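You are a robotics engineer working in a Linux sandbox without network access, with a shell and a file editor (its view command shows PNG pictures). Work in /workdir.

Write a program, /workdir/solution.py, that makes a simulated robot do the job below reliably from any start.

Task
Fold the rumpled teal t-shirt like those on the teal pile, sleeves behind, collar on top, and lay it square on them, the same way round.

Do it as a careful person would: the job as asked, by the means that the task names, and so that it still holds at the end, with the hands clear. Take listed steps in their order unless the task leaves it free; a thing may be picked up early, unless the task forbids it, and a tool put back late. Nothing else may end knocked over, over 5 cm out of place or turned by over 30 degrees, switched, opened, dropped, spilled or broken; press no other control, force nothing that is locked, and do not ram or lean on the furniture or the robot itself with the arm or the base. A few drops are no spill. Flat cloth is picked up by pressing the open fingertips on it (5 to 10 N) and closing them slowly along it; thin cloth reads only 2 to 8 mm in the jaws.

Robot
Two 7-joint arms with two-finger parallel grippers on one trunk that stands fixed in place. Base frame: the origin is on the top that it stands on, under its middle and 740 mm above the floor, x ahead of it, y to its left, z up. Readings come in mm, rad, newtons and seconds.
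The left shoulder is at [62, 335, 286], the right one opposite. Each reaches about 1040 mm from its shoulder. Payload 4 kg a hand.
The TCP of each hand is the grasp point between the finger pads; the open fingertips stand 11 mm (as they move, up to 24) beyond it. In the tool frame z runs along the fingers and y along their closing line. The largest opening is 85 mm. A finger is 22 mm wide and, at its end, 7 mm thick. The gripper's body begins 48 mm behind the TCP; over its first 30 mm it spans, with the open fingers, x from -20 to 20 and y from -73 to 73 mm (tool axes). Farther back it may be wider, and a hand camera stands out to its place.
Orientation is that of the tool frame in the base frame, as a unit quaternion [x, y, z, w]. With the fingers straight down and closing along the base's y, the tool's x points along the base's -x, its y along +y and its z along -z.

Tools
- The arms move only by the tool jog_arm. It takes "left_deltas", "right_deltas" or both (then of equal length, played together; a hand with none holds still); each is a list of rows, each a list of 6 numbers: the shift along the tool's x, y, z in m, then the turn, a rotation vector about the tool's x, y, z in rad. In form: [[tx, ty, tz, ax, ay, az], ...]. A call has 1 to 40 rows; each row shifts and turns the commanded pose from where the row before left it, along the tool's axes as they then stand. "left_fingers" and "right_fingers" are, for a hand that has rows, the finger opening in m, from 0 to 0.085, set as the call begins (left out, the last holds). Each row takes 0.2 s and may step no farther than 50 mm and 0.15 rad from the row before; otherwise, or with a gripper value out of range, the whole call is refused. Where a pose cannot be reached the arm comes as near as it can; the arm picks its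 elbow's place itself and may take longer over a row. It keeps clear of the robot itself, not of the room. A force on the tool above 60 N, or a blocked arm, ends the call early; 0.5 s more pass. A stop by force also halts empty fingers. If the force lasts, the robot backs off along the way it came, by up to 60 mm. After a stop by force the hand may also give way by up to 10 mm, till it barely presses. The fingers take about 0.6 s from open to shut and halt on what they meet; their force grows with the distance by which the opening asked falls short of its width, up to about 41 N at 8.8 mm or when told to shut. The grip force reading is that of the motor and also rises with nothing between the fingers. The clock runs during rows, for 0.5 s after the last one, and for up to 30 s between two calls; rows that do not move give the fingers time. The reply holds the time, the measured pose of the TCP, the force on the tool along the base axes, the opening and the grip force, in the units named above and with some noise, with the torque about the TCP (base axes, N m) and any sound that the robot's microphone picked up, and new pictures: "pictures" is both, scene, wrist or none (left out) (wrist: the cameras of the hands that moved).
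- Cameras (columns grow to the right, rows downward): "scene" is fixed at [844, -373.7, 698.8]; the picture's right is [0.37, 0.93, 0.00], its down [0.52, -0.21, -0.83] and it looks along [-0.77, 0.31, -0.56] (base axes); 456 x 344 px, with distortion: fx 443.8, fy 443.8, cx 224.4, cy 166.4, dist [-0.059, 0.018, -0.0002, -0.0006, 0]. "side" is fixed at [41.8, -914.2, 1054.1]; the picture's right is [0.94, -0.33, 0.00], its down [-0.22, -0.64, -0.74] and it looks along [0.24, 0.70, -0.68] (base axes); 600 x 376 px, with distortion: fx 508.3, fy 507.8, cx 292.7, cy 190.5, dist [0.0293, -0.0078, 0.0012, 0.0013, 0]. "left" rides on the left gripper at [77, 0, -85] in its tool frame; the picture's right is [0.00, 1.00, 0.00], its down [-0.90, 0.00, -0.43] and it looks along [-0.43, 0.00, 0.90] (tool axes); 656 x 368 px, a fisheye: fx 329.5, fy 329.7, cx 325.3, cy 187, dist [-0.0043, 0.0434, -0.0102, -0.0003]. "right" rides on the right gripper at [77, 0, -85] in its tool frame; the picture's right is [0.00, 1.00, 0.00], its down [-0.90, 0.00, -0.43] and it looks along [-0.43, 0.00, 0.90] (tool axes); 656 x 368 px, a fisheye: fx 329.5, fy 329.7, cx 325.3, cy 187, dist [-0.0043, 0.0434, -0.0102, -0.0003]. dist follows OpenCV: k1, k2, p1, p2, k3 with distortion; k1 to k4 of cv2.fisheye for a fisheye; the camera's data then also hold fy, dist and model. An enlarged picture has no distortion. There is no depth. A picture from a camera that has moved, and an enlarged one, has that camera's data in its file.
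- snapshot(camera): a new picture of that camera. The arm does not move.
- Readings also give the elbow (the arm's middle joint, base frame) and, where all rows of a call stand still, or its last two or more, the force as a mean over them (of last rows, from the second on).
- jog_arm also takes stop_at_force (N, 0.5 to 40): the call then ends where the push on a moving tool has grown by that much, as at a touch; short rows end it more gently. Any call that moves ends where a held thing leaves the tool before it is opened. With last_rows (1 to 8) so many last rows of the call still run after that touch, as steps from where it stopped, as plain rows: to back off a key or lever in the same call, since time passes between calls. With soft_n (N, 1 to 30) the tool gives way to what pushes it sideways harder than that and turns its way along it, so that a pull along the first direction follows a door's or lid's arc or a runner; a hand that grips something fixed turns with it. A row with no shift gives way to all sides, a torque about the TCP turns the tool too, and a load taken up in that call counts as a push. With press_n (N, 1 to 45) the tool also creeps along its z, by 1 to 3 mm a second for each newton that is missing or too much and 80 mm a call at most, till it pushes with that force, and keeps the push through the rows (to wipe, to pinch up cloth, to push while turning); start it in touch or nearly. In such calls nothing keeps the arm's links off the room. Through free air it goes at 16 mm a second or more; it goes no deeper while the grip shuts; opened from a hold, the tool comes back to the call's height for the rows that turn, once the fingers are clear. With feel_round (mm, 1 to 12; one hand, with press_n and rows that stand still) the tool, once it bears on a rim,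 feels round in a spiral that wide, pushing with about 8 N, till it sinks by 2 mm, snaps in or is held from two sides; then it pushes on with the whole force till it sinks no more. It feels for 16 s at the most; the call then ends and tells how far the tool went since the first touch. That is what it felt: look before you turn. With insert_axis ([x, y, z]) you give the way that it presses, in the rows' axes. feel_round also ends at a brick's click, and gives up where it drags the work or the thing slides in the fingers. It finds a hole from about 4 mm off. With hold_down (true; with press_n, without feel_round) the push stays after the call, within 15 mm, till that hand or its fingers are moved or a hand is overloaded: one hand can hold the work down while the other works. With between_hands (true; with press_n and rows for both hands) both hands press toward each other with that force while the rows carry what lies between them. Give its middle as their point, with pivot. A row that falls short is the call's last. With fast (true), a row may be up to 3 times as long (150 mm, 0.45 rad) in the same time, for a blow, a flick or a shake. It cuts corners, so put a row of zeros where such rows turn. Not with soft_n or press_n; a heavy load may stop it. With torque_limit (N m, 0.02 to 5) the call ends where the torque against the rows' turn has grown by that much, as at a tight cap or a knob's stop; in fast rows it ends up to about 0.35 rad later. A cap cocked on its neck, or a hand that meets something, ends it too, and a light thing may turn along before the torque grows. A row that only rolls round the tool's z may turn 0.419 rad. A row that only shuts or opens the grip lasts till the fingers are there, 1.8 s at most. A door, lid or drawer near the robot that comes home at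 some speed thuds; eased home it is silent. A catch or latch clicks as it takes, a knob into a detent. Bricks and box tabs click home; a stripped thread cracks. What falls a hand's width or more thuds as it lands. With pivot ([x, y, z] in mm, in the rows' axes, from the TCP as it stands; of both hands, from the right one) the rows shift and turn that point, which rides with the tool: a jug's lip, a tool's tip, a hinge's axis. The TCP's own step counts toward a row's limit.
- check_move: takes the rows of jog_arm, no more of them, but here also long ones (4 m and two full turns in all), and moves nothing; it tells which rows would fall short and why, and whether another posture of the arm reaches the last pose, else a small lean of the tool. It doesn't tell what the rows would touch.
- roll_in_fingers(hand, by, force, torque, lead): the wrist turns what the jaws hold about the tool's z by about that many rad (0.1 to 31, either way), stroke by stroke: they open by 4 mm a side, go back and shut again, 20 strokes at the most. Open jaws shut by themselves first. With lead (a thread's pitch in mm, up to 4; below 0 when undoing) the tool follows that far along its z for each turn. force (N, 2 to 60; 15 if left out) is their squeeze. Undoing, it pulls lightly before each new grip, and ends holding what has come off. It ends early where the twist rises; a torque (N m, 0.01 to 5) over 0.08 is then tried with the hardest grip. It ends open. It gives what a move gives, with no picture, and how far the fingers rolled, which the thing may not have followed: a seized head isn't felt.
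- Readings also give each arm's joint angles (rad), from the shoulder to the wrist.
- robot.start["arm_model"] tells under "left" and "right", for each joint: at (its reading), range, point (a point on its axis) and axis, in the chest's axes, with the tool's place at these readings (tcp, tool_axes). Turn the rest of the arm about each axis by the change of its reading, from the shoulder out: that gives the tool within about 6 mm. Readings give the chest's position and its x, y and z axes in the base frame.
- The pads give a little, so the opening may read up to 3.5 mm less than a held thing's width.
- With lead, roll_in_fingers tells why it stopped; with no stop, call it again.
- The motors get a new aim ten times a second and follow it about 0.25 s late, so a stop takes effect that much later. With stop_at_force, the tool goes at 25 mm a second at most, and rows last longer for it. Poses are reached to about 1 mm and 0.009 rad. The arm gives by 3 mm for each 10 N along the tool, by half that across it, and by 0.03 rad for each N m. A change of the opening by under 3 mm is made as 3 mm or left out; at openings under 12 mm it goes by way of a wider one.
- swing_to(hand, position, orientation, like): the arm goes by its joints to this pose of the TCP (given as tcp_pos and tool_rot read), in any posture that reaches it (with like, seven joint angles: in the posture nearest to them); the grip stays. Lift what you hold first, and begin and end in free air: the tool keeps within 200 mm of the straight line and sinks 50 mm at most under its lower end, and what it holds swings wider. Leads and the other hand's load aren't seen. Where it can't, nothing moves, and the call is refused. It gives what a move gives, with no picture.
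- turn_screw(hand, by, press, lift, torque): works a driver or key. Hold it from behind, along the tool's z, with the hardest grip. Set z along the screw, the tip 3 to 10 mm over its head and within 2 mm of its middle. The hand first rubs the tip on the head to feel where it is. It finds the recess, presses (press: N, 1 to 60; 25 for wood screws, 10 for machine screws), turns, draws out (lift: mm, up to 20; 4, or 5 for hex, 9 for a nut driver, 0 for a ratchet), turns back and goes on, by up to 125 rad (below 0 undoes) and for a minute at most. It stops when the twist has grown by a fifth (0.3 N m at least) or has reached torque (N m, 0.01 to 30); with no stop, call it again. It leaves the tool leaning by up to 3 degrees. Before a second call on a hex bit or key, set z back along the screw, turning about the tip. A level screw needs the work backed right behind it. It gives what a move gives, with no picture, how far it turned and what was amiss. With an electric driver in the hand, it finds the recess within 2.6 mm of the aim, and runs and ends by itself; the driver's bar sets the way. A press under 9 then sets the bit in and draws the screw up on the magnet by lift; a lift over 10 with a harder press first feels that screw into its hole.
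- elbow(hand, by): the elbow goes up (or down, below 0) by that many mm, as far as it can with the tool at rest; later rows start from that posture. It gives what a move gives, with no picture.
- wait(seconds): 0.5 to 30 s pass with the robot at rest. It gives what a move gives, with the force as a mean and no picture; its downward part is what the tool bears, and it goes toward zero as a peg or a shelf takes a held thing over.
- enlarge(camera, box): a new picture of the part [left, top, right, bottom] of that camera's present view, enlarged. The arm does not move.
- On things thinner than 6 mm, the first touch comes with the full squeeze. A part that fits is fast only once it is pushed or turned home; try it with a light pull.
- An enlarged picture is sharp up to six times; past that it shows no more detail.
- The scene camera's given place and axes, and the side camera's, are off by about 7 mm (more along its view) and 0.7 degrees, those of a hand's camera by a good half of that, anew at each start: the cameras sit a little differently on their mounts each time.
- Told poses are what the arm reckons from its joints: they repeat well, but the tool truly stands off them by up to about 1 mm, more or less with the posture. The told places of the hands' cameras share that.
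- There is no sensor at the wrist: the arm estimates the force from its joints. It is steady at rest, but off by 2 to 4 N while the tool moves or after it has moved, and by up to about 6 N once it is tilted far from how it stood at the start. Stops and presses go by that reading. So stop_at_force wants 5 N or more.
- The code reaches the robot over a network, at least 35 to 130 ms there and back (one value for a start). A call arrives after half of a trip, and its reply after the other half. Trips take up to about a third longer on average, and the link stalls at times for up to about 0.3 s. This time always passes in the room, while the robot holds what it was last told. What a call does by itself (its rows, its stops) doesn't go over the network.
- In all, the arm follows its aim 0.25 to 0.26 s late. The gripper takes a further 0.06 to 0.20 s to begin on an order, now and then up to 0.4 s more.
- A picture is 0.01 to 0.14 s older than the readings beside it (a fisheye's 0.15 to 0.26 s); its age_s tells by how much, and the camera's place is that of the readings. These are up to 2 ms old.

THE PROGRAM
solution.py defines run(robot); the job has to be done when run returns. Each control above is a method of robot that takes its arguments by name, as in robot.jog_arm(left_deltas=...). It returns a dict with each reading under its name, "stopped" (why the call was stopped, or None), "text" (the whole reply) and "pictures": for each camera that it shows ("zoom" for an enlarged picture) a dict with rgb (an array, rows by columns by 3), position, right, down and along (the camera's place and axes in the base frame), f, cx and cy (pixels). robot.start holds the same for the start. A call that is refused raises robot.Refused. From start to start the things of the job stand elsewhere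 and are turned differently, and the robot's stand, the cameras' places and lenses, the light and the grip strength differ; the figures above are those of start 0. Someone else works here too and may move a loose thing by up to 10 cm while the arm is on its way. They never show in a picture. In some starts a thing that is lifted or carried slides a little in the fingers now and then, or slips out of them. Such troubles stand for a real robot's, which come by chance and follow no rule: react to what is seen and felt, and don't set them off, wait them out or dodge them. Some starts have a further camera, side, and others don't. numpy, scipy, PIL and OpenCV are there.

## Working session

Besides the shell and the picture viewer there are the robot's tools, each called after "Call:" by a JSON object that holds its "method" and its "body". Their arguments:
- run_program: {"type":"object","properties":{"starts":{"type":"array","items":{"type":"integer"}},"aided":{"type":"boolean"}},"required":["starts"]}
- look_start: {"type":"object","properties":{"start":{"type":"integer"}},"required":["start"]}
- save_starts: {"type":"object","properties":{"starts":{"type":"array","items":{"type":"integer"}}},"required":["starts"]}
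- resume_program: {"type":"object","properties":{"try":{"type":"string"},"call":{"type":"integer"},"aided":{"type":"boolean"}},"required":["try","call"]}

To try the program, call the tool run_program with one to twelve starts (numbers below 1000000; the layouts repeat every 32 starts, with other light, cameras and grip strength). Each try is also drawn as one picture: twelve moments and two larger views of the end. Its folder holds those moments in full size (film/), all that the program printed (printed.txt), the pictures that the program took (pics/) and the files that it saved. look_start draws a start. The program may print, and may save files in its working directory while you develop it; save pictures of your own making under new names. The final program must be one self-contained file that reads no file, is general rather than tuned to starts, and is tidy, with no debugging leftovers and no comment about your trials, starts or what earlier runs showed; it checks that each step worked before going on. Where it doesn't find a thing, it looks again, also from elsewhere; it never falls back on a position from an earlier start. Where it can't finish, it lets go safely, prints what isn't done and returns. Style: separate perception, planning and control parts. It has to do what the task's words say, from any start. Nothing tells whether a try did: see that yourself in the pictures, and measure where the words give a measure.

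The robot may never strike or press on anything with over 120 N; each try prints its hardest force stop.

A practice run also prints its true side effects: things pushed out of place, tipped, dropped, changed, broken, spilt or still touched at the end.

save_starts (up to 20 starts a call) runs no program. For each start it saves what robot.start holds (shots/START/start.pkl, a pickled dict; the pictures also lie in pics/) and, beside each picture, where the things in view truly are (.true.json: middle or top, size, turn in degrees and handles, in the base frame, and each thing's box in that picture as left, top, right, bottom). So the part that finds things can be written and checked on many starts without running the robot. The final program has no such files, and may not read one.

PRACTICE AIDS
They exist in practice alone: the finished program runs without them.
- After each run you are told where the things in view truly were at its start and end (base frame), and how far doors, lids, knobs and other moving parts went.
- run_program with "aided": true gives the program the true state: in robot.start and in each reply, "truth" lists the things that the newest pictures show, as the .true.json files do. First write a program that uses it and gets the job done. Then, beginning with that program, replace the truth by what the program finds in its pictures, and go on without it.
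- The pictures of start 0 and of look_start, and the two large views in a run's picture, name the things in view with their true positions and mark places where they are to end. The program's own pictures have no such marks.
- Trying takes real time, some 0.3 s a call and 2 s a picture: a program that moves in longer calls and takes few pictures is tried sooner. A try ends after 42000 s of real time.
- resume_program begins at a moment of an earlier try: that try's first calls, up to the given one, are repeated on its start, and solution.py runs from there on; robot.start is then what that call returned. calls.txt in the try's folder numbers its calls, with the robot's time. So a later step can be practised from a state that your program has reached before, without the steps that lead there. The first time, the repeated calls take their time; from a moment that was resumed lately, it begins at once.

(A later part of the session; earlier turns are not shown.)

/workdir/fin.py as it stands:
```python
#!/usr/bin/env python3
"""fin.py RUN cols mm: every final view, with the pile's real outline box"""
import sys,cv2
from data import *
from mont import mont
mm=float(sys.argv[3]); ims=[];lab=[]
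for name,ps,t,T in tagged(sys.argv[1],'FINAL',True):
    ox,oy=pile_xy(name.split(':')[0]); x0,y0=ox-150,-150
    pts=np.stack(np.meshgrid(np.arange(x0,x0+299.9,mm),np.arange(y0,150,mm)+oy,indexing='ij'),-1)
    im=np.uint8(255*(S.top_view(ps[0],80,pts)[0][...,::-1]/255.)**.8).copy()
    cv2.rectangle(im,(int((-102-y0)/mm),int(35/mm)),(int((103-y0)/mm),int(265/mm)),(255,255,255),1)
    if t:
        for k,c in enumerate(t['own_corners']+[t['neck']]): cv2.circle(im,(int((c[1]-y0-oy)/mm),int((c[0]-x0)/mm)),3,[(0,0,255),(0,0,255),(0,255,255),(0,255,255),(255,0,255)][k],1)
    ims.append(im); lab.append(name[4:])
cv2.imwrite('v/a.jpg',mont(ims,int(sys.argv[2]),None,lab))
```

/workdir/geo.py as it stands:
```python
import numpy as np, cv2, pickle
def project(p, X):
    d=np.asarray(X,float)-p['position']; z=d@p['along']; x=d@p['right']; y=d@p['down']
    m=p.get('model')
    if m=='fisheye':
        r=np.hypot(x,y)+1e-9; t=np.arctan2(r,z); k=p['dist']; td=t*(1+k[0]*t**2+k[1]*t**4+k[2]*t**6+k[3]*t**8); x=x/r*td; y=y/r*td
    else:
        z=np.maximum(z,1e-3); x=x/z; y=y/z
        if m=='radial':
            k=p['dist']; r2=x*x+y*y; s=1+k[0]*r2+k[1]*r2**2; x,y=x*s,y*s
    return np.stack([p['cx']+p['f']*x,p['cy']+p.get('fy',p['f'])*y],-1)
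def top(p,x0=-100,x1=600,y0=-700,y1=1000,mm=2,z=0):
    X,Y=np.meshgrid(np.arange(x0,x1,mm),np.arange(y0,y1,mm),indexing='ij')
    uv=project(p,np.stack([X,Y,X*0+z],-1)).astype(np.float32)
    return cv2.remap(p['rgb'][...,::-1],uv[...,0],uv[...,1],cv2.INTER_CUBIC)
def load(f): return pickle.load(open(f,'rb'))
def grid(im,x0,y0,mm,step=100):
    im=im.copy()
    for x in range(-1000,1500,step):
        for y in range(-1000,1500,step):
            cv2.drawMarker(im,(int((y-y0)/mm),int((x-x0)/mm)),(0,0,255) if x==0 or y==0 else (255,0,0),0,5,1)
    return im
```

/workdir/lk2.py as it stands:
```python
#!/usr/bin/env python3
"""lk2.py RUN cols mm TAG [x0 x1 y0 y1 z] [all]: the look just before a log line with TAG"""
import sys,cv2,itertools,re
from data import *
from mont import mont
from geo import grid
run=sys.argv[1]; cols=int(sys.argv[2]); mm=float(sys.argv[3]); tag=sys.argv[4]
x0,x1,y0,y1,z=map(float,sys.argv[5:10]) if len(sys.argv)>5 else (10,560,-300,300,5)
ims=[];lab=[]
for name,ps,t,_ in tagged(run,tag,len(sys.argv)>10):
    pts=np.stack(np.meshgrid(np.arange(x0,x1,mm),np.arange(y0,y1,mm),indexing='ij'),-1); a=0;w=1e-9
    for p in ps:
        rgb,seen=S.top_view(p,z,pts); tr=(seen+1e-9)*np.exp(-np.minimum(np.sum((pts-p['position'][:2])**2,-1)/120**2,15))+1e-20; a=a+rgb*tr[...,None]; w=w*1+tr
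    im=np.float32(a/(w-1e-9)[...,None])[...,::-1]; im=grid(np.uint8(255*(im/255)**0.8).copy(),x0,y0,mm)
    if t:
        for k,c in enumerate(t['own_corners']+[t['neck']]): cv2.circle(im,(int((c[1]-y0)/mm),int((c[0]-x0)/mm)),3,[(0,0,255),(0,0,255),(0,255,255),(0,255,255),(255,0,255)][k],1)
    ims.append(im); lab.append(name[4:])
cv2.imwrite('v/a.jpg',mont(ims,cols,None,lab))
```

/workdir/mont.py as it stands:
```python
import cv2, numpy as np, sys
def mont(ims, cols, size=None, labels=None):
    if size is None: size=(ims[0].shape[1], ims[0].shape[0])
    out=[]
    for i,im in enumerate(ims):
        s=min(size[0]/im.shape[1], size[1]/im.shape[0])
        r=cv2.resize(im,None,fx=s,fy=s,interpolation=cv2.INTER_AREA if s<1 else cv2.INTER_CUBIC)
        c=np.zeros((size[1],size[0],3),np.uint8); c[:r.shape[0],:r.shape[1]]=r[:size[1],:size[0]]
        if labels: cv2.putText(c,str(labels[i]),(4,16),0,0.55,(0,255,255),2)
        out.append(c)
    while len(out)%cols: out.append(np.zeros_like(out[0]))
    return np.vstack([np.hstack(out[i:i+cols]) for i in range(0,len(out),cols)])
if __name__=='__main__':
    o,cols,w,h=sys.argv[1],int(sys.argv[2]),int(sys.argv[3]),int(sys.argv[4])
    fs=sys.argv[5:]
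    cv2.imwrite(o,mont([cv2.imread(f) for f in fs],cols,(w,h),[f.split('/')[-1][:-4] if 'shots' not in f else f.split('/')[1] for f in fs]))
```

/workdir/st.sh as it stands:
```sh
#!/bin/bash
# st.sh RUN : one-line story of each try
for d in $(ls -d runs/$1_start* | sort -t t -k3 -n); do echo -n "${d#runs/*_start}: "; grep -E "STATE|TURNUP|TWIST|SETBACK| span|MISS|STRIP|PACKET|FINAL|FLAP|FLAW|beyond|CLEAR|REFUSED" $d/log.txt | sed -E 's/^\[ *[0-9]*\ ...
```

```bash
cd /workdir && cat src/d_control.py src/z_debug.py
```

```text
# ------------------------------------------------------------------ control

QUICK = dict(fast=True, step=90.0)
PINCH_FORCE = 7.0
EMPTY_JAWS, ONE_HALF, BOTH_HALVES = 0.3, 1.8, 5.6


class Arms:
    """Moves both hands through poses given in the base frame."""

    def __init__(self, robot, reach):
        self.robot, self.reach = robot, reach
        self.state = dict(robot.start)
        self.aim = {h: self.measured(h) for h in HANDS}
        self.opening = {h: self.width(h) for h in HANDS}

    def measured(self, hand):
        position = np.array(self.state[hand + "_tcp_pos"], float)
        turn = Rot.from_quat(self.state[hand + "_tool_rot"])
        along = turn.apply([0, 0, 1])
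        lean = unit(along[:2]) * np.degrees(np.arccos(np.clip(-along[2], -1, 1)))
        upright = Rot.from_rotvec([lean[1], -lean[0], 0.0], degrees=True).inv() * turn
        return self.reach.unwound(hand, pose(position, position[2], heading(upright.apply([1, 0, 0])), lean))[0]

    def width(self, hand):
        return self.state[hand + "_grip_width"]

    def poses(self, hands=HANDS):
        return {h: self.aim[h] for h in hands}

    def span(self):
        """The middle between both hands' fingertips, and their distance."""
        left, right = (tip_of(self.aim[h])[:2] for h in HANDS)
        return (left + right) / 2, np.linalg.norm(left - right)

    def move(self, *stops, step=48.0, fingers=None, settle=0, **options):
        """Goes through the stops, each a dict of poses by hand, all hands in step; tells whether it arrived."""
        turn = 0.3 if options.get("fast") else 0.135
        paths = {h: [self.aim[h]] for h in HANDS if any(h in stop for stop in stops)}
        for stop in stops:
            legs = {h: (path[-1], self.reach.eased(h, stop[h]) if h in stop else path[-1]) for h, path in paths.items()}
            rows = 1
            for a, b in legs.values():
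                angle = np.radians(np.linalg.norm((b - a)[3:])) * 1.05
                rows = max(rows, int(np.ceil(max(np.linalg.norm((b - a)[:3]) / step, angle / turn))))
            while any(self._widest_turn(a, b, rows) > turn * 1.08 for a, b in legs.values()):
                rows += 1
            for h, (a, b) in legs.items():
                paths[h] += list(np.linspace(a, b, rows + 1)[1:])
        return self._play({h: path[1:] + path[-1:] * settle for h, path in paths.items()}, fingers, options)

    def stay(self, hands, fingers, rows=1, **options):
        return self._play({h: [self.aim[h]] * rows for h in hands}, fingers, options)

    @staticmethod
    def _widest_turn(a, b, rows):
        turns = [rotation(p) for p in np.linspace(a, b, rows + 1)]
        return max((p.inv() * q).magnitude() for p, q in zip(turns, turns[1:]))

    def _play(self, paths, fingers, options):
        if DRY: paths = {h: [shifted(p, z=max(0, 135 * np.clip((520 - p[1]) / 250, 0, 1) - p[2])) for p in path] for h, path in paths.items()}; options = {k: v for k, v in options.items() if k == 'fast'}  #D
        for first in range(0, max(map(len, paths.values()), default=0), 40):
            call = dict(options)
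            for hand, path in paths.items():
                call[hand + "_deltas"] = [self._row(hand, p) for p in path[first:first + 40]]
                if fingers is not None:
                    call[hand + "_fingers"], self.opening[hand] = fingers / 1000.0, fingers
            self.state.update(self.robot.jog_arm(**call))
            if not all([self._arrived(hand, "press_n" in options) for hand in paths]):
                return False
        return True

    def _row(self, hand, p):
        back, shift = rotation(self.aim[hand]).inv(), p[:3] - self.aim[hand][:3]
        self.aim[hand] = p
        return np.r_[back.apply(shift) / 1000.0, (back * rotation(p)).as_rotvec()].tolist()

    def _arrived(self, hand, pressing):
        now, stopped = self.measured(hand), self.state["stopped"]
        off = np.linalg.norm(now[:3] - self.aim[hand][:3])
        askew = (rotation(now).inv() * rotation(self.aim[hand])).magnitude()
        if pressing or stopped or off > 8.0 or askew > 0.06 or f"{hand} hand out of reach" in self.state["text"]:
            self.aim[hand] = now
        return not stopped and (pressing or off < 25.0)

    def swing(self, hand, p, roll=0.0):
        """Takes the arm to the pose with its elbow up, or turned outward by a roll below 0."""
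        p = self.reach.eased(hand, p)
        plain = np.radians([roll - SIDE[hand] * self.reach.bearing(hand, p), 12, roll, 86, 0, 80, 0]).tolist()
        try:
            self.state.update(self.robot.swing_to(hand=hand, position=p[:3].tolist(), like=plain,
                                                  orientation=rotation(p).as_quat().tolist()))
        except self.robot.Refused:
            log('REFUSED swing')  #D
            self.move({hand: p})
        self.aim[hand] = self.measured(hand)

    def get_ready(self, swing=False):
        """Brings both arms forward with their elbows up."""
        ready = {h: pose((440, SIDE[h] * 200), 320, 0) for h in HANDS}
        swing = swing or not self.move(ready, **QUICK)
        for hand in HANDS:
            if swing or abs(np.degrees(self.state[hand + "_joint angles"][2])) > 22:
                self.swing(hand, ready[hand])


class Eyes:
    """Takes pictures with the hand cameras and keeps what is known of the table."""

    def __init__(self, robot, arms):
        self.robot, self.arms = robot, arms
        self.mount = {h: np.zeros(6) for h in HANDS}
        self.table = self.pile = None

    def pictures_from(self, poses):
        if not self.arms.move(poses, fingers=85, settle=2, **QUICK):
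            for hand, p in poses.items():
                self.arms.swing(hand, p)
        return [remounted(self.robot.snapshot(camera=h)["pictures"][h], self.mount[h]) for h in poses]

    def survey(self):
        """Learns how the cameras sit, where the table ends and where the pile lies."""
        for hand in sorted(HANDS, key=lambda h: -SIDE[h] * self.arms.aim[h][1]):
            self.arms.swing(hand, parked(hand))
        rounds = [{"left": over_pile(600), "right": pose((330, -150), 300, 120)},
                  {"left": pose((280, 560), 330, 100, (0, 10)), "right": pose((300, -130), 450, -80, (0, -10))},
                  {"left": pose((330, 250), 300, -120), "right": pose((330, -250), 280, 0)},
                  {h: lookout(h) for h in HANDS}]
        views = [view for poses in rounds for view in zip(poses, self.pictures_from(poses))]
        for shift in (0, -120):
            ahead = self.pictures_from({h: shifted(looking_ahead(h), (0, shift)) for h in HANDS})
            edge = find_table_edge(ahead)
            if edge is not None:
                break
        else:
            raise Setback("no table edge was found to run across in front of the robot")
        self.mount = calibrate(views, edge)
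        ahead = [remounted(picture, self.mount[h]) for h, picture in zip(HANDS, ahead)]
        edge = find_table_edge(ahead) or edge
        self.table = Table(edge, shows_wall(ahead, edge))
        if self.table.walled:
            self.arms.reach.wall = edge
        log('edge', edge, self.table.walled, 'mount', {h: (m * [1, 1, 1, 1000, 1000, 1000]).round(1).tolist() for h, m in self.mount.items()})  #D
        self.pile = self.view_pile()

    def above(self, y):
        return self.pictures_from({nearer_hand(y): over_pile(y)})[0]

    def view_pile(self):
        """The pile as it now is, seen from above and from aside."""
        places = (600, -600, 760, -760) if self.pile is None else self.pile.centre[1] + np.array([0, -100, 100])
        for y in places:
            rough = find_pile(self.above(y))
            if rough is not None:
                aside, above = (self.above(rough.centre[1] - np.sign(y) * shift) for shift in (130, 0))
                height = print_height((aside, above), rough.centre + 30 * (self.pile or rough.box()).along)
                patch = find_pile(above, height) or rough
                pile = Pile(patch, height, crease_area(above, patch, height))
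                if self.pile is None: log('pile (array([%.1f, %.1f])' % tuple(pile.centre), pile, height)  #D
                return pile
        raise Setback("the teal pile was not found")

    def look(self, height=FLAT_HEIGHT):
        """The shirt on the table beside the pile."""
        aside = SIDE[self.pile.hand] * MAP_Y
        zone = (-660 < aside) & (aside < abs(self.pile.centre[1]) - self.pile.width / 2 - 25)
        for y in (150, 450):
            patches = find_patches(self.pictures_from({h: lookout(h, y) for h in HANDS}), height, zone)
            if patches:
                return patches[0]
        raise Setback("it is not to be seen on the table")


class Fingers:
    """Pinches, carries and lets go of cloth, minding what the jaws read."""

    def __init__(self, arms):
        self.arms, self.misses = arms, 0

    def holding(self):
        return [h for h in HANDS if self.arms.opening[h] == 0 and self.arms.width(h) > EMPTY_JAWS]

    def pinch(self, grasps, prefer=None, swivel=90):
        arms = self.arms
        opening = max(grasp.opening for grasp in grasps.values()) + 10 * self.misses
        self._press_on({h: arms.reach.stance(h, grasp._replace(opening=opening), (prefer or {}).get(h, arms.aim[h][3]),
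                                             swivel) for h, grasp in grasps.items()}, opening)
        arms.stay(grasps, 0, press_n=PINCH_FORCE)
        self._confirm(grasps, EMPTY_JAWS)

    def pinch_edges(self, shirt, inside, outward, yaw, bite, thickness, least):
        """Pinches all plies at the edge outward of a point: the inner pad stays put, the outer one sweeps the table."""
        arms, bite = self.arms, bite + 5 * self.misses
        spots = {h: edge_point(shirt, inside, out) - bite * out for h, out in outward.items()}

        def astride(opening):
            return {h: astride_pose(spots[h], -out, yaw, opening, thickness + self.misses) for h, out in outward.items()}

        self._press_on(astride(bite + 10), bite + 10)
        for opening in (*range(bite - 6, 27, -16), 22):
            arms.move(astride(opening), fingers=opening, settle=1, press_n=PINCH_FORCE)
        arms.move(astride(12), fingers=0, settle=2, press_n=PINCH_FORCE)
        self._confirm(outward, least)

    def pinch_sides(self, shirt, middle, angle, *grip):
        self.pinch_edges(shirt, middle, sides_of(angle), wrap(angle, 180.0), *grip)

    def pinch_top(self, hand, spot, height):
        """Feels down to cloth that lies at about that height and pinches its top."""
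        arms = self.arms
        arms.move({hand: pose(spot, height + 160, 0)}, {hand: pose(spot, height + 60, 0)}, fingers=50)
        arms.move({hand: pose(spot, height - 30, 0)}, step=10, stop_at_force=6.0)
        arms.stay([hand], 50, 3, press_n=PINCH_FORCE)
        arms.stay([hand], 0, press_n=PINCH_FORCE)
        self._confirm([hand], EMPTY_JAWS)

    def _press_on(self, down, opening):
        arms = self.arms
        log('pinch', down)  #D
        if not (all(arms.reach.allows(h, p) for h, p in down.items())
                and arms.move(raised(down, 90), fingers=opening, **QUICK)
                and arms.move(raised(down, 20), raised(down, 5))):
            raise Setback("the cloth lies out of reach")
        arms.stay(down, opening, 3, press_n=PINCH_FORCE)

    def _confirm(self, hands, least):
        if DRY or all(self.arms.width(h) > least for h in hands):
            self.misses = 0
            return
        self.let_go(hands)
        self.misses = (self.misses + 1) % 3
        log('MISS', self.misses)  #D
        raise (Miss if self.misses else Setback)("the cloth could not be pinched")

    def carry(self, *stops, **options):
        holding = self.holding()
        arrived = self.arms.move(*stops, **options)
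        if self.holding() != holding:
            raise Setback("the cloth slipped out of the fingers")
        if not arrived and "stop_at_force" not in options:
            raise Setback("the cloth could not be carried to its place")

    def let_go(self, hands, opening=45, slide=None, rise=100):
        """Opens, slides out from under the cloth by a shift for each hand, and rises."""
        arms = self.arms
        arms.stay(hands, opening)
        clear = {h: shifted(p, slide[h], slide[h][2]) if slide else p for h, p in arms.poses(hands).items()}
        arms.move(clear, raised(clear, rise))




# ---- development wrapper
import time as _time, pickle as _pickle
_T0 = _time.time()
np.set_printoptions(precision=1, suppress=True, linewidth=200)
def log(*a):
    with open('log.txt', 'a') as f: f.write('[%4.0f] ' % (_time.time() - _T0) + ' '.join(str(x) for x in a) + '\n')
class _Spy:
    def __init__(s, r):
        s._r = r; s.start = r.start; s.Refused = r.Refused; s.n = 0; s.truth = None; s._truth(r.start)
        if 'arm_model' not in s.start or 'left_tcp_pos' not in s.start:
            s.start = dict(s.wait(seconds=0.5)); s.start['arm_model'] = {h: {'point': [0, [62.5, SIDE[h] * 334.8, 0]]} for h in HANDS}
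    def _truth(s, rep):
        for t in rep.get('truth') or []:
            if t['name'] == 'teal t-shirt':
                s.truth = t; I = lambda v: np.array(v).astype(int).tolist()
                log('      TRUE', I(t['own_corners']), 'neck', I(t['neck']), 'open', t['lies_open'], 'top', t['top_z'], {k: v for k, v in t.items() if k not in ('name', 'centre', 'corners', 'own_corners', 'neck', 'lies_open', 'top_z')} or '')
    cam = None
    def peek(s, at, half=210):
        if s.cam is None: s.cam = s._r.snapshot(camera='scene')['pictures']['scene']; s.n += 1
        p = s.cam; o = np.array(at) - p['position']; z = o @ p['along']; u = p['cx'] + p['f'] * (o @ p['right']) / z; v = p['cy'] + p['f'] * (o @ p['down']) / z; r = half * p['f'] / z
        H, W = p['rgb'].shape[:2]; box = [int(np.clip(a, 0, b)) for a, b in zip((u - r, v - .85 * r, u + r, v + .85 * r), (W, H, W, H))]
        if box[2] - box[0] > 30 and box[3] - box[1] > 30:
            rep = s._r.enlarge(camera='scene', box=box); s.n += 1; s._truth(rep)
            cv2.imwrite('peek%03d.jpg' % s.n, rep['pictures']['zoom']['rgb'][..., ::-1])
    def __getattr__(s, name):
        f = getattr(s._r, name)
        def call(**kw):
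            rep = f(**kw); s.n += 1
            I = lambda v: np.round(v).astype(int).tolist()
            hs = [h for h in HANDS if h + '_tcp_pos' in rep and (h + '_deltas' in kw or name != 'jog_arm')]
            if hs: log(f'  #{s.n} {name} t={rep["time_s"]:.1f}', *[f"| {h[0]} {I(rep[h+'_tcp_pos'])} F{I(rep[h+'_ft_force'])} w{rep[h+'_grip_width']} q{I(np.degrees(rep[h+'_joint angles']))} e{I(rep[h+'_elbow'])}".replace(', ', ',') for h in hs], rep['stopped'] or '')
            for l in rep['text'].split('\n'):
                if hs and not l.startswith(('time_s', 'left_', 'right_', 'chest', 'left joints', 'right joints', 'stops so far', 'hardest press', 'stopped in')): log('      NOTE', l)
            if rep.get('pictures'):
                _pickle.dump(dict(pictures=rep['pictures'], truth=rep.get('truth')), open('c%03d.pkl' % s.n, 'wb')); 
                if not (name == 'snapshot' and s.lastname == 'snapshot'): s._truth(rep)
            s.lastname = name
            return rep
        return call
    lastname = ''
_run = run
def run(robot):
    _run(_Spy(robot))

RESUME = False
```

```bash
cd /workdir && cat src/e_job.py
```

```text
# ---------------------------------------------------------------------- job

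ATTEMPTS, PATIENCE_S = 1, 1200.0
STRICT, LENIENT = 1.0, 1.6
TURNING_RADIUS = 160.0
PAT_HEIGHTS = (68, 23, 17, 17, 68)


class Job:
    """Spreads the shirt face down, folds its sides in and its top over, and stacks it."""

    def __init__(self, robot):
        self.reach = Reach(robot.start)
        self.arms = Arms(robot, self.reach)
        self.eyes, self.fingers = Eyes(robot, self.arms), Fingers(self.arms)

    def peek(self, half=210):  #D
        self.arms.robot.peek((tip_of(self.arms.aim["left"]) + tip_of(self.arms.aim["right"])) / 2 - (0, 0, half / 2 - 70), half)  #D

    # ---- spreading

    def draw_out(self, shirt):
        """Takes a heap by one tip and trails it."""
        hands = ("left",) if shirt.centre[1] > 200 else ("right",)
        for grasp, hand in itertools.product(heap_grasps(shirt, self.eyes.table.edge), hands):
            if self.reach.allows(hand, self.reach.stance(hand, grasp, 0, 90)):
                self.arms.move({OTHER[hand]: lookout(OTHER[hand], 560)}, **QUICK)
                self.fingers.pinch({hand: grasp})
                return self.trail(hand)
        raise Setback("the shirt lies out of reach")

    def trail(self, hand):
        """Hangs the shirt from one hand and lays it in a line, so that its farthest end trails."""
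        def stop(y, z, yaw=60):
            return {hand: pose((300, -SIDE[hand] * y), z, -SIDE[hand] * yaw)}

        self.fingers.carry(raised(self.arms.poses([hand]), 120), stop(100, 500), stop(290, 640),
                           fast=True, step=70, settle=2)
        self.fingers.carry(stop(260, 540), stop(-270, 45, 30), fast=True, step=60)
        self.fingers.let_go([hand])

    def stretch_out(self, shirt, ends, aside=0.0, extra=0.0):
        """Lifts the shirt by two tips, draws them taut and drags it down onto the table."""
        arms, carry = self.arms, self.fingers.carry
        self.fingers.pinch(by_hand([edge_grasp(end, outward_at(shirt, end)) for end in ends]))
        span = max(arms.span()[1] - 10, 200.0)
        carry(raised(arms.poses(), 80), abreast((380, 0), 440, span, 30), settle=1, fast=True, step=70)
        carry(abreast((380, 0), 440, 570, 30), stop_at_force=6.0)
        span = arms.span()[1] - 20
        y = aside * np.clip(270 - span / 2, 0, 90)
        log('span', span + 20)  #D
        carry(*[abreast((x, y), z, span, 30) for x, z in way_by_tips(self.eyes.table, extra)],
              abreast((185, y), 55, span - 50, 30))
        self.fingers.let_go(HANDS)

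    def lift_by_hem(self, grasps):
        """Hangs the shirt from both hem corners, square in front of the robot; returns their span."""
        left, right = (grasps[h].spot for h in HANDS)
        middle, turn = (left + right) / 2, wrap(heading(left - right) - 90)
        span = max(np.linalg.norm(left - right) + 14, HEM_WIDTH - 14)
        log('hem span', span, 'turn', turn)  #D
        self.fingers.pinch(grasps, prefer={h: turn - SIDE[h] * 90 for h in HANDS}, swivel=30)
        self.fingers.carry(raised(self.arms.poses(), 40),
                           *[abreast(middle + t * ((400, 0) - middle), 100 + 420 * t, span, 90, turn * (1 - t))
                             for t in (0.25, 0.5, 0.75, 1)], settle=1)
        return span

    def lay_by_hem(self, grasps):
        """Draws the hanging shirt onto the table, hem first; on a shallow table the hem is turned up."""
        span, (way, slide) = self.lift_by_hem(grasps), way_by_hem(self.eyes.table)
        self.fingers.carry(*[{h: tip_pose((x, SIDE[h] * span / 2), z, -SIDE[h] * 90, (lean, 0)) for h in HANDS}
                             for x, z, lean in way])
        self.fingers.let_go(HANDS, 28, dict.fromkeys(HANDS, slide))

    def turn_by_hem(self, grasps):
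        """Lays the shirt crosswise, half way to facing the other way."""
        span, x = self.lift_by_hem(grasps), self.eyes.table.front - 184
        self.fingers.carry(*[abreast((380, -130 * t), 500, span, 90, -90 * t) for t in (0.25, 0.5, 0.75, 1)],
                           *[abreast((x, y), z, span, 90, -90) for y, z in ((-90, 290), (90, 90), (150, 34))])
        self.fingers.let_go(HANDS, 28, {h: (0, 25, 0) for h in HANDS})

    def spread(self, shirt, slack):
        """Works until the shirt lies open, face down and hem toward the robot; returns it and its layout."""
        table, state, face_up = self.eyes.table, "heap", True
        brink, front = table.edge - 15, table.front
        hem_places = {"stretched": (front - 60, 0), "restretched": (front - 150, 60), "turned": (front - 184, 160)}
        for _ in range(10):
            on_table = shirt.points[shirt.points[:, 0] < brink]
            hem = find_hem(shirt, hem_places[state]) if state in hem_places else None
            log('STATE', state, 'area', shirt.area, 'misfit %.1f' % fit_pattern(shirt, table)[1], fit_pattern(shirt, table)[0], 'hem', hem, 'print', shirt.printed.sum() * 4)  #D
            if state == "laid":
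                layout, misfit = fit_pattern(shirt, table)
                face_up = shirt.shows_print()
                if not face_up and misfit < 3.2 * slack:
                    return shirt, layout
            try:
                self.arms.get_ready()
                if hem is not None and max(corner[0] for corner in hem) < brink:
                    grasps = hem_grasps(shirt, hem)
                    left, right = grasps[::-1] if face_up else grasps
                    if unit(left.spot - right.spot)[1] > -0.4:
                        self.lay_by_hem({"left": left, "right": right})
                        state = "laid"
                    else:
                        self.turn_by_hem(by_hand(grasps))
                        state, face_up = "turned", not face_up
                elif hem is not None or state in ("drawn", "laid"):
                    self.stretch_out(shirt, [farthest(on_table, (0, way)) for way in (1, -1)], extra=60 if hem else 0)
                    state, face_up = "stretched", face_up != (state == "laid")
                elif state == "stretched":
                    trailing = farthest(on_table, (1, 0))
                    end = max((farthest(on_table, (-0.5, way)) for way in (1, -1)),
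                              key=lambda tip: np.linalg.norm(tip - trailing))
                    self.stretch_out(shirt, [trailing, end], np.sign(end[1] - trailing[1]))
                    state = "restretched"
                else:
                    self.draw_out(shirt)
                    state, face_up = "drawn", True
            except Miss:
                pass
            except Setback as setback:
                log('SETBACK', setback)  #D
                self.recover()
                state = "heap"
            shirt = self.eyes.look()
        raise Setback("the shirt could not be spread")

    def recover(self):
        """Lays whatever is still held in the middle of the table and brings the arms back."""
        arms, holding = self.arms, self.fingers.holding()[:1]
        free = [h for h in HANDS if h not in holding]
        self.fingers.let_go(free)
        for hand in sorted(free, key=lambda h: -SIDE[h] * arms.aim[h][1]):
            arms.swing(hand, lookout(hand, 560))
        for hand in holding:
            arms.move(raised(arms.poses([hand]), max(350 - arms.aim[hand][2], 0)))
            arms.swing(hand, pose((320, 0), 420, 0))
            try:
                self.trail(hand)
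            except Setback:
                self.fingers.let_go([hand])
        arms.get_ready()

    def clear_pile(self):
        """Takes the shirt back to the table if it lies on the pile."""
        eyes = self.eyes
        for _ in range(3):
            top = eyes.view_pile()
            log('CLEAR', top, top.height)  #D
            if top.height < eyes.pile.height + 6 and top.patch.area < 1.15 * eyes.pile.patch.area:
                eyes.pile = top
                return
            self.arms.move({OTHER[top.hand]: lookout(OTHER[top.hand], 560)}, **QUICK)
            try:
                self.fingers.pinch_top(top.hand, top.patch.centre - 50 * eyes.pile.along, top.height)
                self.trail(top.hand)
            except Setback:
                self.recover()

    # ---- folding

    def fold_side(self, hand, shirt, layout):
        """Folds that hand's side over the back; returns the shirt as it then lies."""
        arms, side = self.arms, SIDE[hand]
        out, crease = side * layout.across, self.eyes.pile.width / 2 - (18 if self.eyes.table.walled else 13)
        for _ in range(4):
            edges = flap_edges(shirt, layout, hand, crease, self.eyes.table.edge)
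            log('FLAP', hand, edges)  #D
            if not edges:
                return shirt
            arms.get_ready()
            arms.move({hand: pose((420, side * 250), 300, 0), OTHER[hand]: pose((220, 0), 280, 0)}, **QUICK)
            try:
                self.fingers.pinch({h: edge_grasp(edge, out, 24) for h, edge in edges.items()},
                                   prefer=dict.fromkeys(HANDS, 0), swivel=15)
                paths = {}
                for h, edge in edges.items():
                    taut = drawn_out(edge, layout, hand)
                    start, radius = shifted(arms.aim[h], taut - edge), (taut - layout.origin) @ out - crease - 24
                    end = self.reach.placed(h, taut - (2 * radius + 16) * out, 16, start[3])
                    paths[h] = [shifted(start, z=8), *arc(start, end, 0.7 * radius)]
                self.fingers.carry(*[dict(zip(paths, stop)) for stop in zip(*paths.values())])
                self.fingers.let_go(edges, 28, dict.fromkeys(edges, (*(-25 * out), 2)))
            except Miss:
                pass
            arms.move({hand: pose((400, side * 200), 300, 0), OTHER[hand]: pose((200, -side * 60), 300, 0)}, **QUICK)
            shirt = self.eyes.look()
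        raise Setback("a side could not be folded in")

    def fold_over(self, shirt, layout):
        """Takes the strip by both sides below the shoulders and turns its upper half over onto the lower one."""
        arms, table, strip = self.arms, self.eyes.table, strip_axis(shirt, layout)
        held = min(strip.length - 62, strip.run_to(table.edge - 14) - strip.width / 2 * abs(strip.across[0]))
        radius = held - strip.length + SHIRT_LENGTH / 2 + (9 if table.shallow else 4)
        log('STRIP', shirt.box(), 'fill', shirt.fill(), 'held', held, 'radius', radius, strip)  #D
        arms.get_ready()
        self.fingers.pinch_sides(shirt, strip.place(0, held), strip.angle, 34, 4.0, ONE_HALF)
        span = arms.span()[1] + 6

        def stop(a):
            """On the arc; where a wall cuts it short, rising draws the strip just as far."""
            along = strip.run_to(table.front - 14) + radius * np.cos(a)
            short = max(along - strip.run_to(self.reach.wall - 125), 0.0)
            return self.reach.flanking(strip.place(0, along - short), 22 + 0.8 * radius * np.sin(a) + 1.3 * short,
                                       span, strip.angle, dict.fromkeys(HANDS, 52), np.degrees(a) + 20 * np.sin(a))

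        self.fingers.carry(raised(arms.poses(), 15), *map(stop, np.radians(np.arange(0, 181, 20))), step=40)
        self.fingers.let_go(HANDS, 28, {h: (*(45 * out), 14) for h, out in sides_of(strip.angle).items()})
        arms.get_ready(swing=True)

    # ---- stacking

    def turn_round(self, shirt):
        """Draws the packet round on the table by the middle of its fold, to lie the same way round as the pile."""
        arms, packet, turn = self.arms, shirt.box(), turn_to_pile(shirt, self.eyes.pile)
        turn = turn % 360 if abs(turn) > 120 else turn
        arms.move({"left": lookout("left", 560)}, **QUICK)
        arms.swing("right", pose(packet.place(0, packet.length), 200, packet.angle - 90))
        self.fingers.pinch_edges(shirt, packet.centre, {"right": packet.along}, packet.angle - 90, 24, 8.0, ONE_HALF)
        pivot = tip_of(arms.aim["right"])[:2] + (90 - TURNING_RADIUS) * packet.along

        def stop(angle):
            return {"right": tip_pose(pivot + TURNING_RADIUS * towards(angle), 12, angle - 90)}

        angles = packet.angle + np.linspace(0, 1.05 * turn, 14)
        self.fingers.carry(raised(arms.poses(["right"]), 10), *map(stop, angles), step=25)
        self.fingers.let_go(["right"], 30)
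        arms.get_ready(swing=True)

    def stack(self, shirt, layout):
        """Carries the packet by both sides near its collar and draws it onto the pile."""
        arms, carry, packet, pile = self.arms, self.fingers.carry, shirt.box(), self.eyes.pile
        held = packet.length - min(175, layout.length - SHIRT_LENGTH / 2 - 26)
        arms.get_ready()
        self.fingers.pinch_sides(shirt, packet.place(0, held), packet.angle, 44, 8.0, BOTH_HALVES)
        middle, span = arms.span()
        goal = pile.place(*packet.local(middle) + (-3, 1 + (pile.length - packet.length) / 2))

        def stop(place, over, angle=pile.angle - 1.5, spread=0):
            return self.reach.flanking(np.asarray(place), pile.height + over, span + spread, angle, pile_leans(pile))

        lane = self.eyes.table.front - 100
        carry(raised(arms.poses(), 25), stop(middle + 20 * packet.along, 100 - pile.height, packet.angle),
              stop((lane, middle[1]), 203), step=35)
        carry(stop((lane, goal[1] - SIDE[pile.hand] * 80), 203), stop(goal + 135 * pile.along, 203), step=35, settle=2)
        way = ((125, 158), (75, 108), (38, 58), (22, 31))
        carry(*[stop(goal + ahead * pile.along, over) for ahead, over in way], stop(goal, 24, spread=6), step=25)
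        self.fingers.let_go(HANDS, 27, {h: (*(45 * out), 14) for h, out in sides_of(pile.angle).items()}, rise=50)

    def pat_sides(self):
        """Pats the two sides of the stacked shirt flat and draws the hands back."""
        arms, pile = self.arms, self.eyes.pile
        near, far, side = pile.hand, OTHER[pile.hand], SIDE[pile.hand]

        def stop(along, over, span=pile.width - 60):
            return self.reach.flanking(pile.place(0, along), pile.height + over, span, pile.angle, pile_leans(pile), 90)

        arms.move(stop(150, 90, pile.width), fingers=70)
        arms.move(*[stop(along, over) for along in (150, 115, 80) for over in PAT_HEIGHTS], step=25)
        arms.move({near: shifted(arms.aim[near], z=60),
                   far: self.reach.placed(far, (305, pile.centre[1] - side * 220), pile.height + 140, side * 45,
                                          (0, side * 55))})
        arms.move({far: self.reach.placed(far, (400, 0), 300, 0, (0, side * 30))}, **QUICK)
        arms.swing(far, parked(far))
        arms.swing(near, over_pile(pile.centre[1]))

    def pat_middle(self):
        """Pats the middle of the stacked shirt flat with one hand."""
        pile = self.eyes.pile

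        def stop(along, over):
            return {pile.hand: tip_pose(pile.place(0, along), pile.height + over - 6, wrap(pile.angle, 180.0))}

        self.arms.move(stop(180, 90), fingers=60, **QUICK)
        self.arms.move(*[stop(along, over) for along in (180, 145, 110, 75) for over in PAT_HEIGHTS], step=25)

    # ---- the whole job

    def insist(self, step, shirt, height):
        """Repeats a step, with a fresh look, for as long as only its pinch misses."""
        while True:
            try:
                return step(shirt)
            except Miss:
                shirt = self.eyes.look(height)

    def fold_and_stack(self, slack):
        eyes = self.eyes
        shirt, layout = self.spread(eyes.look(), slack)
        shirt = self.fold_side("left", shirt, layout)
        shirt = self.fold_side("right", shirt, recentred(shirt, layout, "right"))
        check_strip(shirt, eyes.pile, slack)
        self.insist(lambda strip: self.fold_over(strip, layout), shirt, FLAT_HEIGHT)
        eyes.pile = eyes.view_pile()
        shirt = eyes.look(PACKET_HEIGHT)
        log('PACKET', shirt.box(), 'fill', shirt.fill(), 'held', shirt.emblem() is not None and shirt.box().local(shirt.emblem()))  #D
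        check_packet(shirt, eyes.pile, slack)
        if abs(turn_to_pile(shirt, eyes.pile)) > 30:
            self.insist(self.turn_round, shirt, PACKET_HEIGHT)
            shirt = eyes.look(PACKET_HEIGHT)
            log('PACKET', shirt.box(), 'fill', shirt.fill())  #D
            check_packet(shirt, eyes.pile, slack)
            if abs(turn_to_pile(shirt, eyes.pile)) > 30:
                raise Setback("it could not be turned the same way round as the pile")
        self.insist(lambda packet: self.stack(packet, layout), shirt, PACKET_HEIGHT)
        self.pat_sides()
        self.pat_middle()
        top = eyes.view_pile()
        log('FINAL', top, 'fill', top.patch.fill(), 'off', top.centre - eyes.pile.centre)  #D
        check_stacked(top, eyes.pile, slack)

    def work(self):
        """Starts afresh after a setback; the last attempt is judged less strictly."""
        self.eyes.survey()
        for attempt in range(ATTEMPTS):
            last = attempt == ATTEMPTS - 1 or self.arms.state["time_s"] > PATIENCE_S
            try:
                if attempt:
                    self.recover()
                    self.clear_pile()
                return self.fold_and_stack(LENIENT if last else STRICT)
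            except Setback as setback:
                log('SETBACK', setback)  #D
                if last:
                    raise


def dry(job):  #D
    def poly(*pts):  #D
        m = np.zeros(MAP_POINTS.shape[:2], np.uint8); pts = np.array(pts + tuple((x, -y) for x, y in pts[::-1]))  #D
        cv2.fillPoly(m, [np.int32((pts - MAP_ORIGIN)[:, ::-1] / CELL)], 1); return Patch(m > 0, m < 0)  #D
    lay = Layout((50, 0), 0, 348, job.eyes.table.laid_length); job.eyes.look(); pile = job.eyes.pile; f = job.eyes.table.front  #D
    sh = poly((270, 270), (330, 270)); job.stretch_out(sh, [farthest(sh.points, (0, w)) for w in (1, -1)]); job.eyes.look()  #D
    sh = poly((150, 174), (420, 174)); job.lay_by_hem(by_hand(hem_grasps(sh, find_hem(sh, (420, 0))))); job.eyes.look()  #D
    sh = poly((50, 92), (496, 92)); job.fold_over(sh, lay); job.eyes.look()  #D
    sh = poly((f - 260, 98), (f - 20, 98)); sh.printed = np.linalg.norm(MAP_POINTS - sh.centre - 45 * pile.along, axis=-1) < 30  #D
    job.turn_round(poly((f - 245, 98), (f - 14, 98))); job.eyes.look()  #D
    job.stack(sh, lay); job.pat_sides(); job.pat_middle(); job.eyes.above(pile.centre[1]); job.eyes.above(pile.centre[1] - SIDE[pile.hand] * 130); job.eyes.above(pile.centre[1])  #D


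DRY = False  #D
def run(robot):
    job = Job(robot)
    if RESUME: return resumed(job)  #D
    try:
        job.work()
    except Setback as setback:
        job.recover()
        print(f"Not done: the teal t-shirt does not lie neatly folded on its pile ({setback}).")
```

```bash
cd /workdir && ./fin.py 031 4 0.9
```

```text
(no output)
```

View /workdir/v/a.jpg

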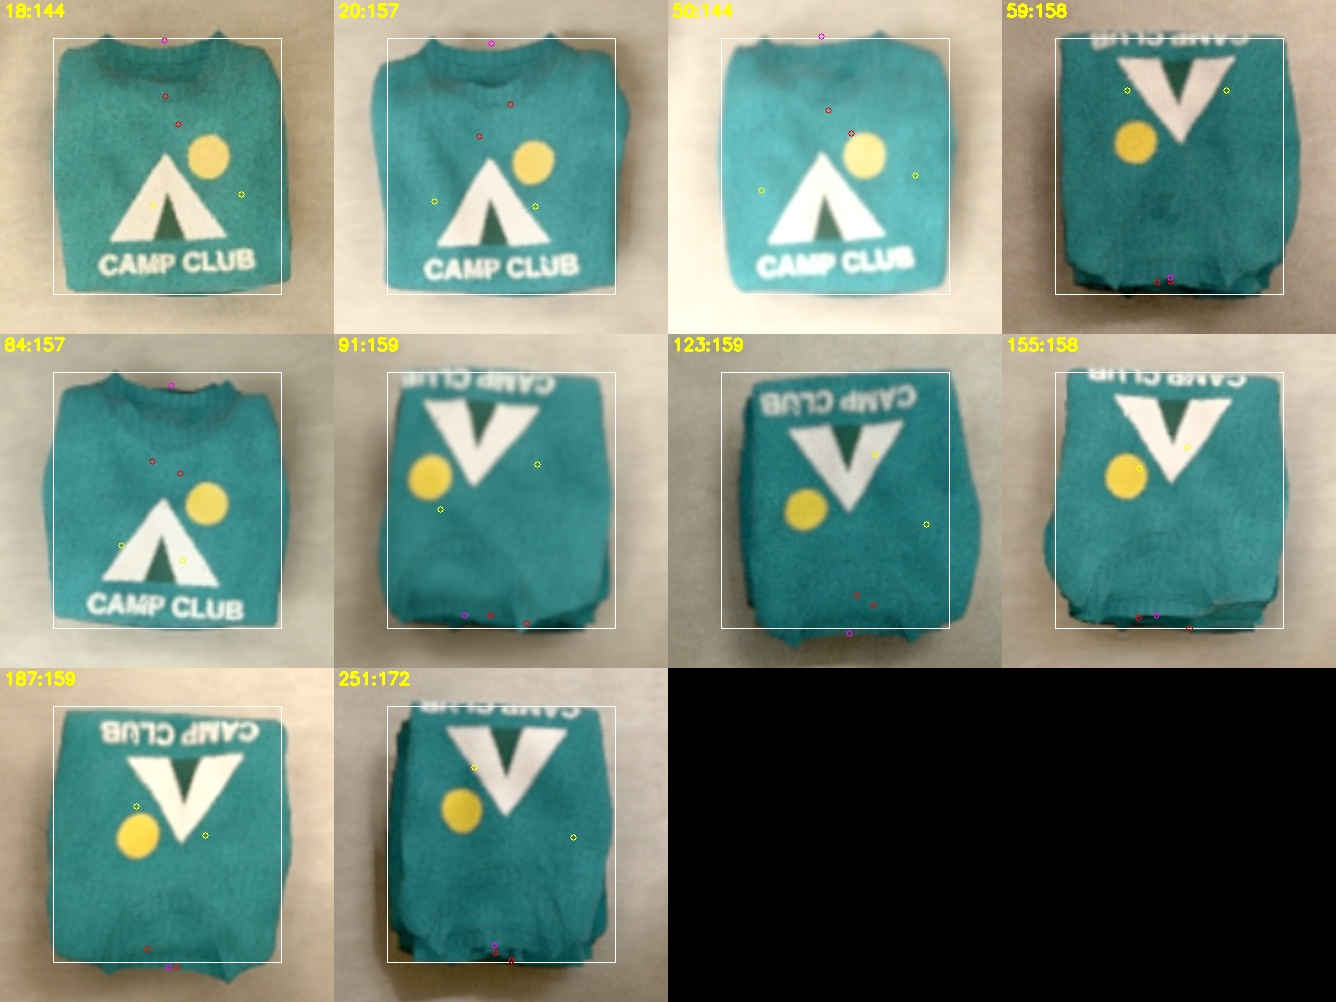

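```bash
cd /workdir && ./lk2.py 031_start27,031_start91,031_start219,031_start251,031_start123 6 2.6 'STATE la|FLAP right|STRIP|PACKET|SETBACK' 20 600 -280 280 5 all
```

```text
(no output)
```

View /workdir/v/a.jpg

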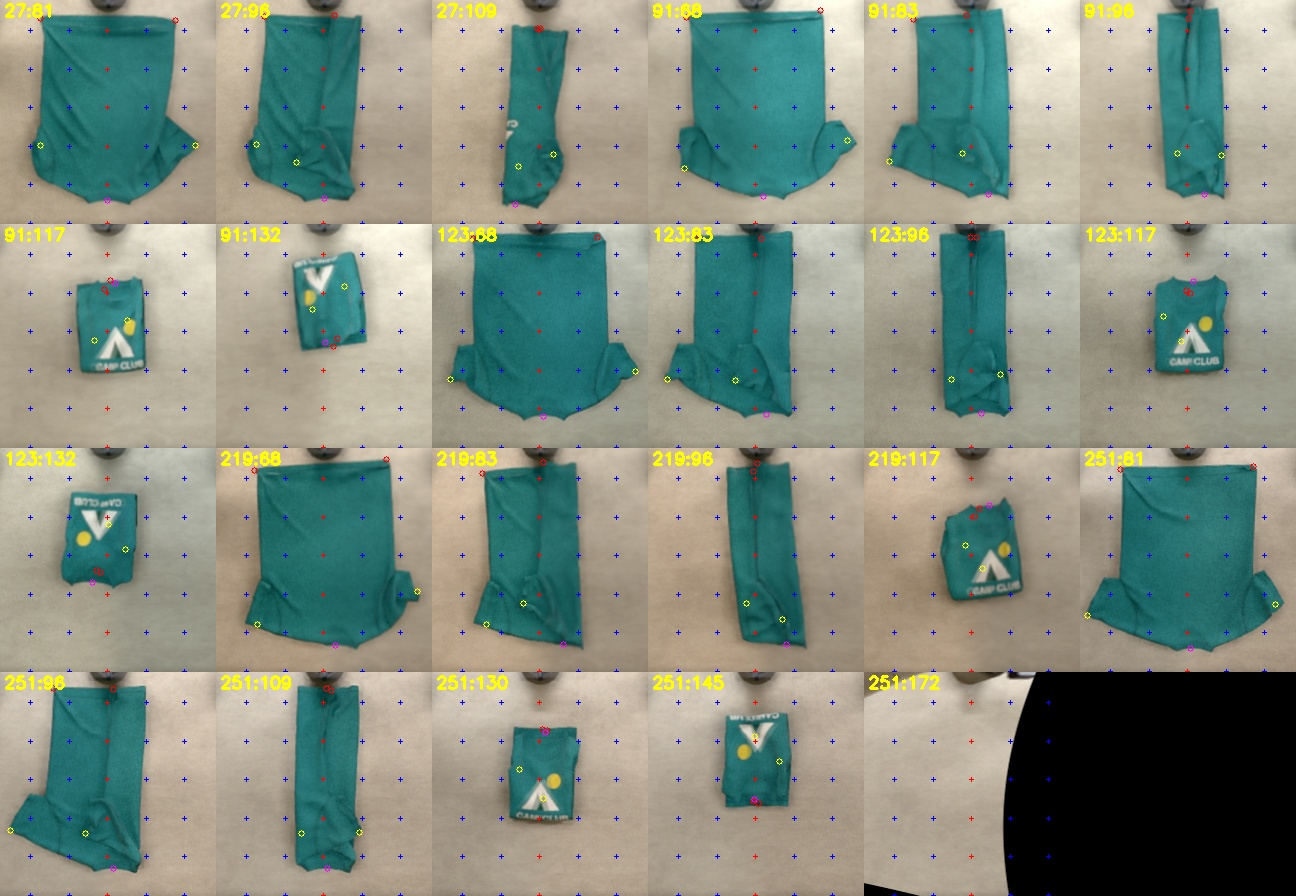

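```bash
cd /workdir && ./st.sh 030 | cut -c1-330; ./lk2.py 031_start59,031_start155,031_start187 6 2.6 'STATE la|FLAP right|STRIP|PACKET|SETBACK' 20 600 -280 280 5 all
```

```text
18: he dr s538 st s570 st s570 st s562 st s562 st s563 st s570 st s557 st s570 X[the shirt could not be spread] 
20: he dr s547 st s540 re s561 st h335,-2 LAID(a152 m1.6 x50 -0.7° 354x439 p0) Fl Fr STRIP(-2.2° 190x431 .92) PACKET(-3.8° 210x235 .89) X[the cloth could not be carried to its place] 
27: he dr s521 st s482 re h324,-4 TURNUP 150 LAID(a149 m2.1 x55 -0.3° 341x427 p0) Fl Fr STRIP(0.5° 200x448 .91) PACKET(5.5° 237x245 .84) X[it is not folded to the size of those on the pile] 
50: he dr s549 st s557 st s570 st s541 st s559 st s560 st s570 st s570 st s570 X[the shirt could not be spread] 
59: he dr s520 st s459 re h321,-3 TURNUP 125 LAID(a155 m2.0 x63 -2.1° 333x445 p0) Fl Fr STRIP(-2.1° 199x461 .93) PACKET(0.1° 232x232 .82) TWIST 28 160 6 PACKET(169.0° 228x231 .79) FINAL(179.1° 233x234 .88) off [ 3.3 -4.6] beyond [17.5 -2.8 6.1 4.4] height 77.0 58.0 creases 2836.0 572.0 emblem [17. 7.7] 
84: he dr s570 st s518 re h333,-2 LAID(a149 m1.7 x45 -0.7° 350x437 p0) Fl Fr STRIP(-1.2° 194x429 .92) PACKET(-2.6° 203x235 .91) FINAL(-0.3° 220x232 .89) off [-1.8 4.5] beyond [ 9.2 -1.2 -0.6 2.8] height 81.0 57.0 creases 440.0 232.0 emblem [ 11.5 -10.9] 
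91: he dr s504 st s500 re h326,-6 TURNUP 150 LAID(a152 m2.0 x46 -0.4° 341x438 p0) Fl Fr STRIP(0.5° 202x455 .91) PACKET(-0.4° 221x238 .88) TWIST 28 160 18 PACKET(168.7° 217x239 .86) FINAL(175.9° 248x239 .83) off [4.8 5.3] beyond [11.1 1.9 23.5 5.5] height 73.0 55.0 creases 1876.0 516.0 emblem [-11.2 0.2] X[it stands out beyond th
123: he dr s491 st s510 re h335,-2 TURNUP 150 LAID(a153 m2.6 x55 0.2° 342x429 p0) Fl Fr STRIP(0.6° 210x458 .89) PACKET(3.4° 232x253 .87) TWIST 28 130 6 PACKET(159.9° 235x250 .85) MISS 1 FINAL(179.9° 242x248 .89) off [-5.9 9.2] beyond [ 4.6 10.7 23. -1. ] height 77.0 53.0 creases 4676.0 660.0 emblem [-8. -7.9] X[it stands out bey
155: he dr s508 st h335,-5 TURNUP 125 LAID(a155 m2.7 x57 -1.8° 341x443 p0) Fl Fr STRIP(-0.8° 204x469 .90) PACKET(1.4° 229x251 .89) TWIST 28 160 18 PACKET(170.3° 227x248 .89) MISS 1 FINAL(-180.0° 228x249 .91) off [6.9 0.1] beyond [ 8.7 1.4 6.9 14.9] height 84.0 56.0 creases 816.0 668.0 emblem [-8.3 -9.5] 
187: he dr s525 st h329,-3 TURNUP 150 LAID(a157 m1.7 x52 -1.2° 337x434 p0) Fl Fr STRIP(0.0° 202x454 .91) PACKET(-1.7° 213x243 .86) TWIST 28 160 6 PACKET(179.9° 214x237 .84) FINAL(-180.0° 236x238 .83) off [3.9 2. ] beyond [11. -3. 15. 4.9] height 83.0 55.0 creases 900.0 636.0 emblem [-6.2 1.1] X[it stands out beyond the pile] 
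219: he dr s516 st h328,-4 TURNUP 150 LAID(a151 m2.1 x53 -0.5° 344x427 p0) Fl Fr STRIP(-1.9° 190x448 .90) PACKET(0.0° 214x245 .87) TWIST 20 160 6 PACKET(171.0° 217x239 .87) FINAL(-177.7° 212x241 .90) off [1.5 1.3] beyond [ 4.6 0.9 -0.7 8.8] height 82.0 56.0 creases 4196.0 580.0 emblem [ 17.8 -14.4] X[it does not lie smooth] 
251: he dr s570 st s540 re h326,-0 TURNUP 150 LAID(a160 m1.6 x51 -0.3° 346x438 p0) Fl Fr STRIP(0.0° 198x460 .91) PACKET(0.0° 215x237 .89) TWIST 28 130 6 PACKET(164.0° 213x229 .86) FINAL(176.5° 223x229 .88) off [1.6 2. ] beyond [ 4.3 -0.9 6.2 -0.7] height 81.0 56.0 creases 3224.0 664.0 emblem [-3.2 -0.2] 
```

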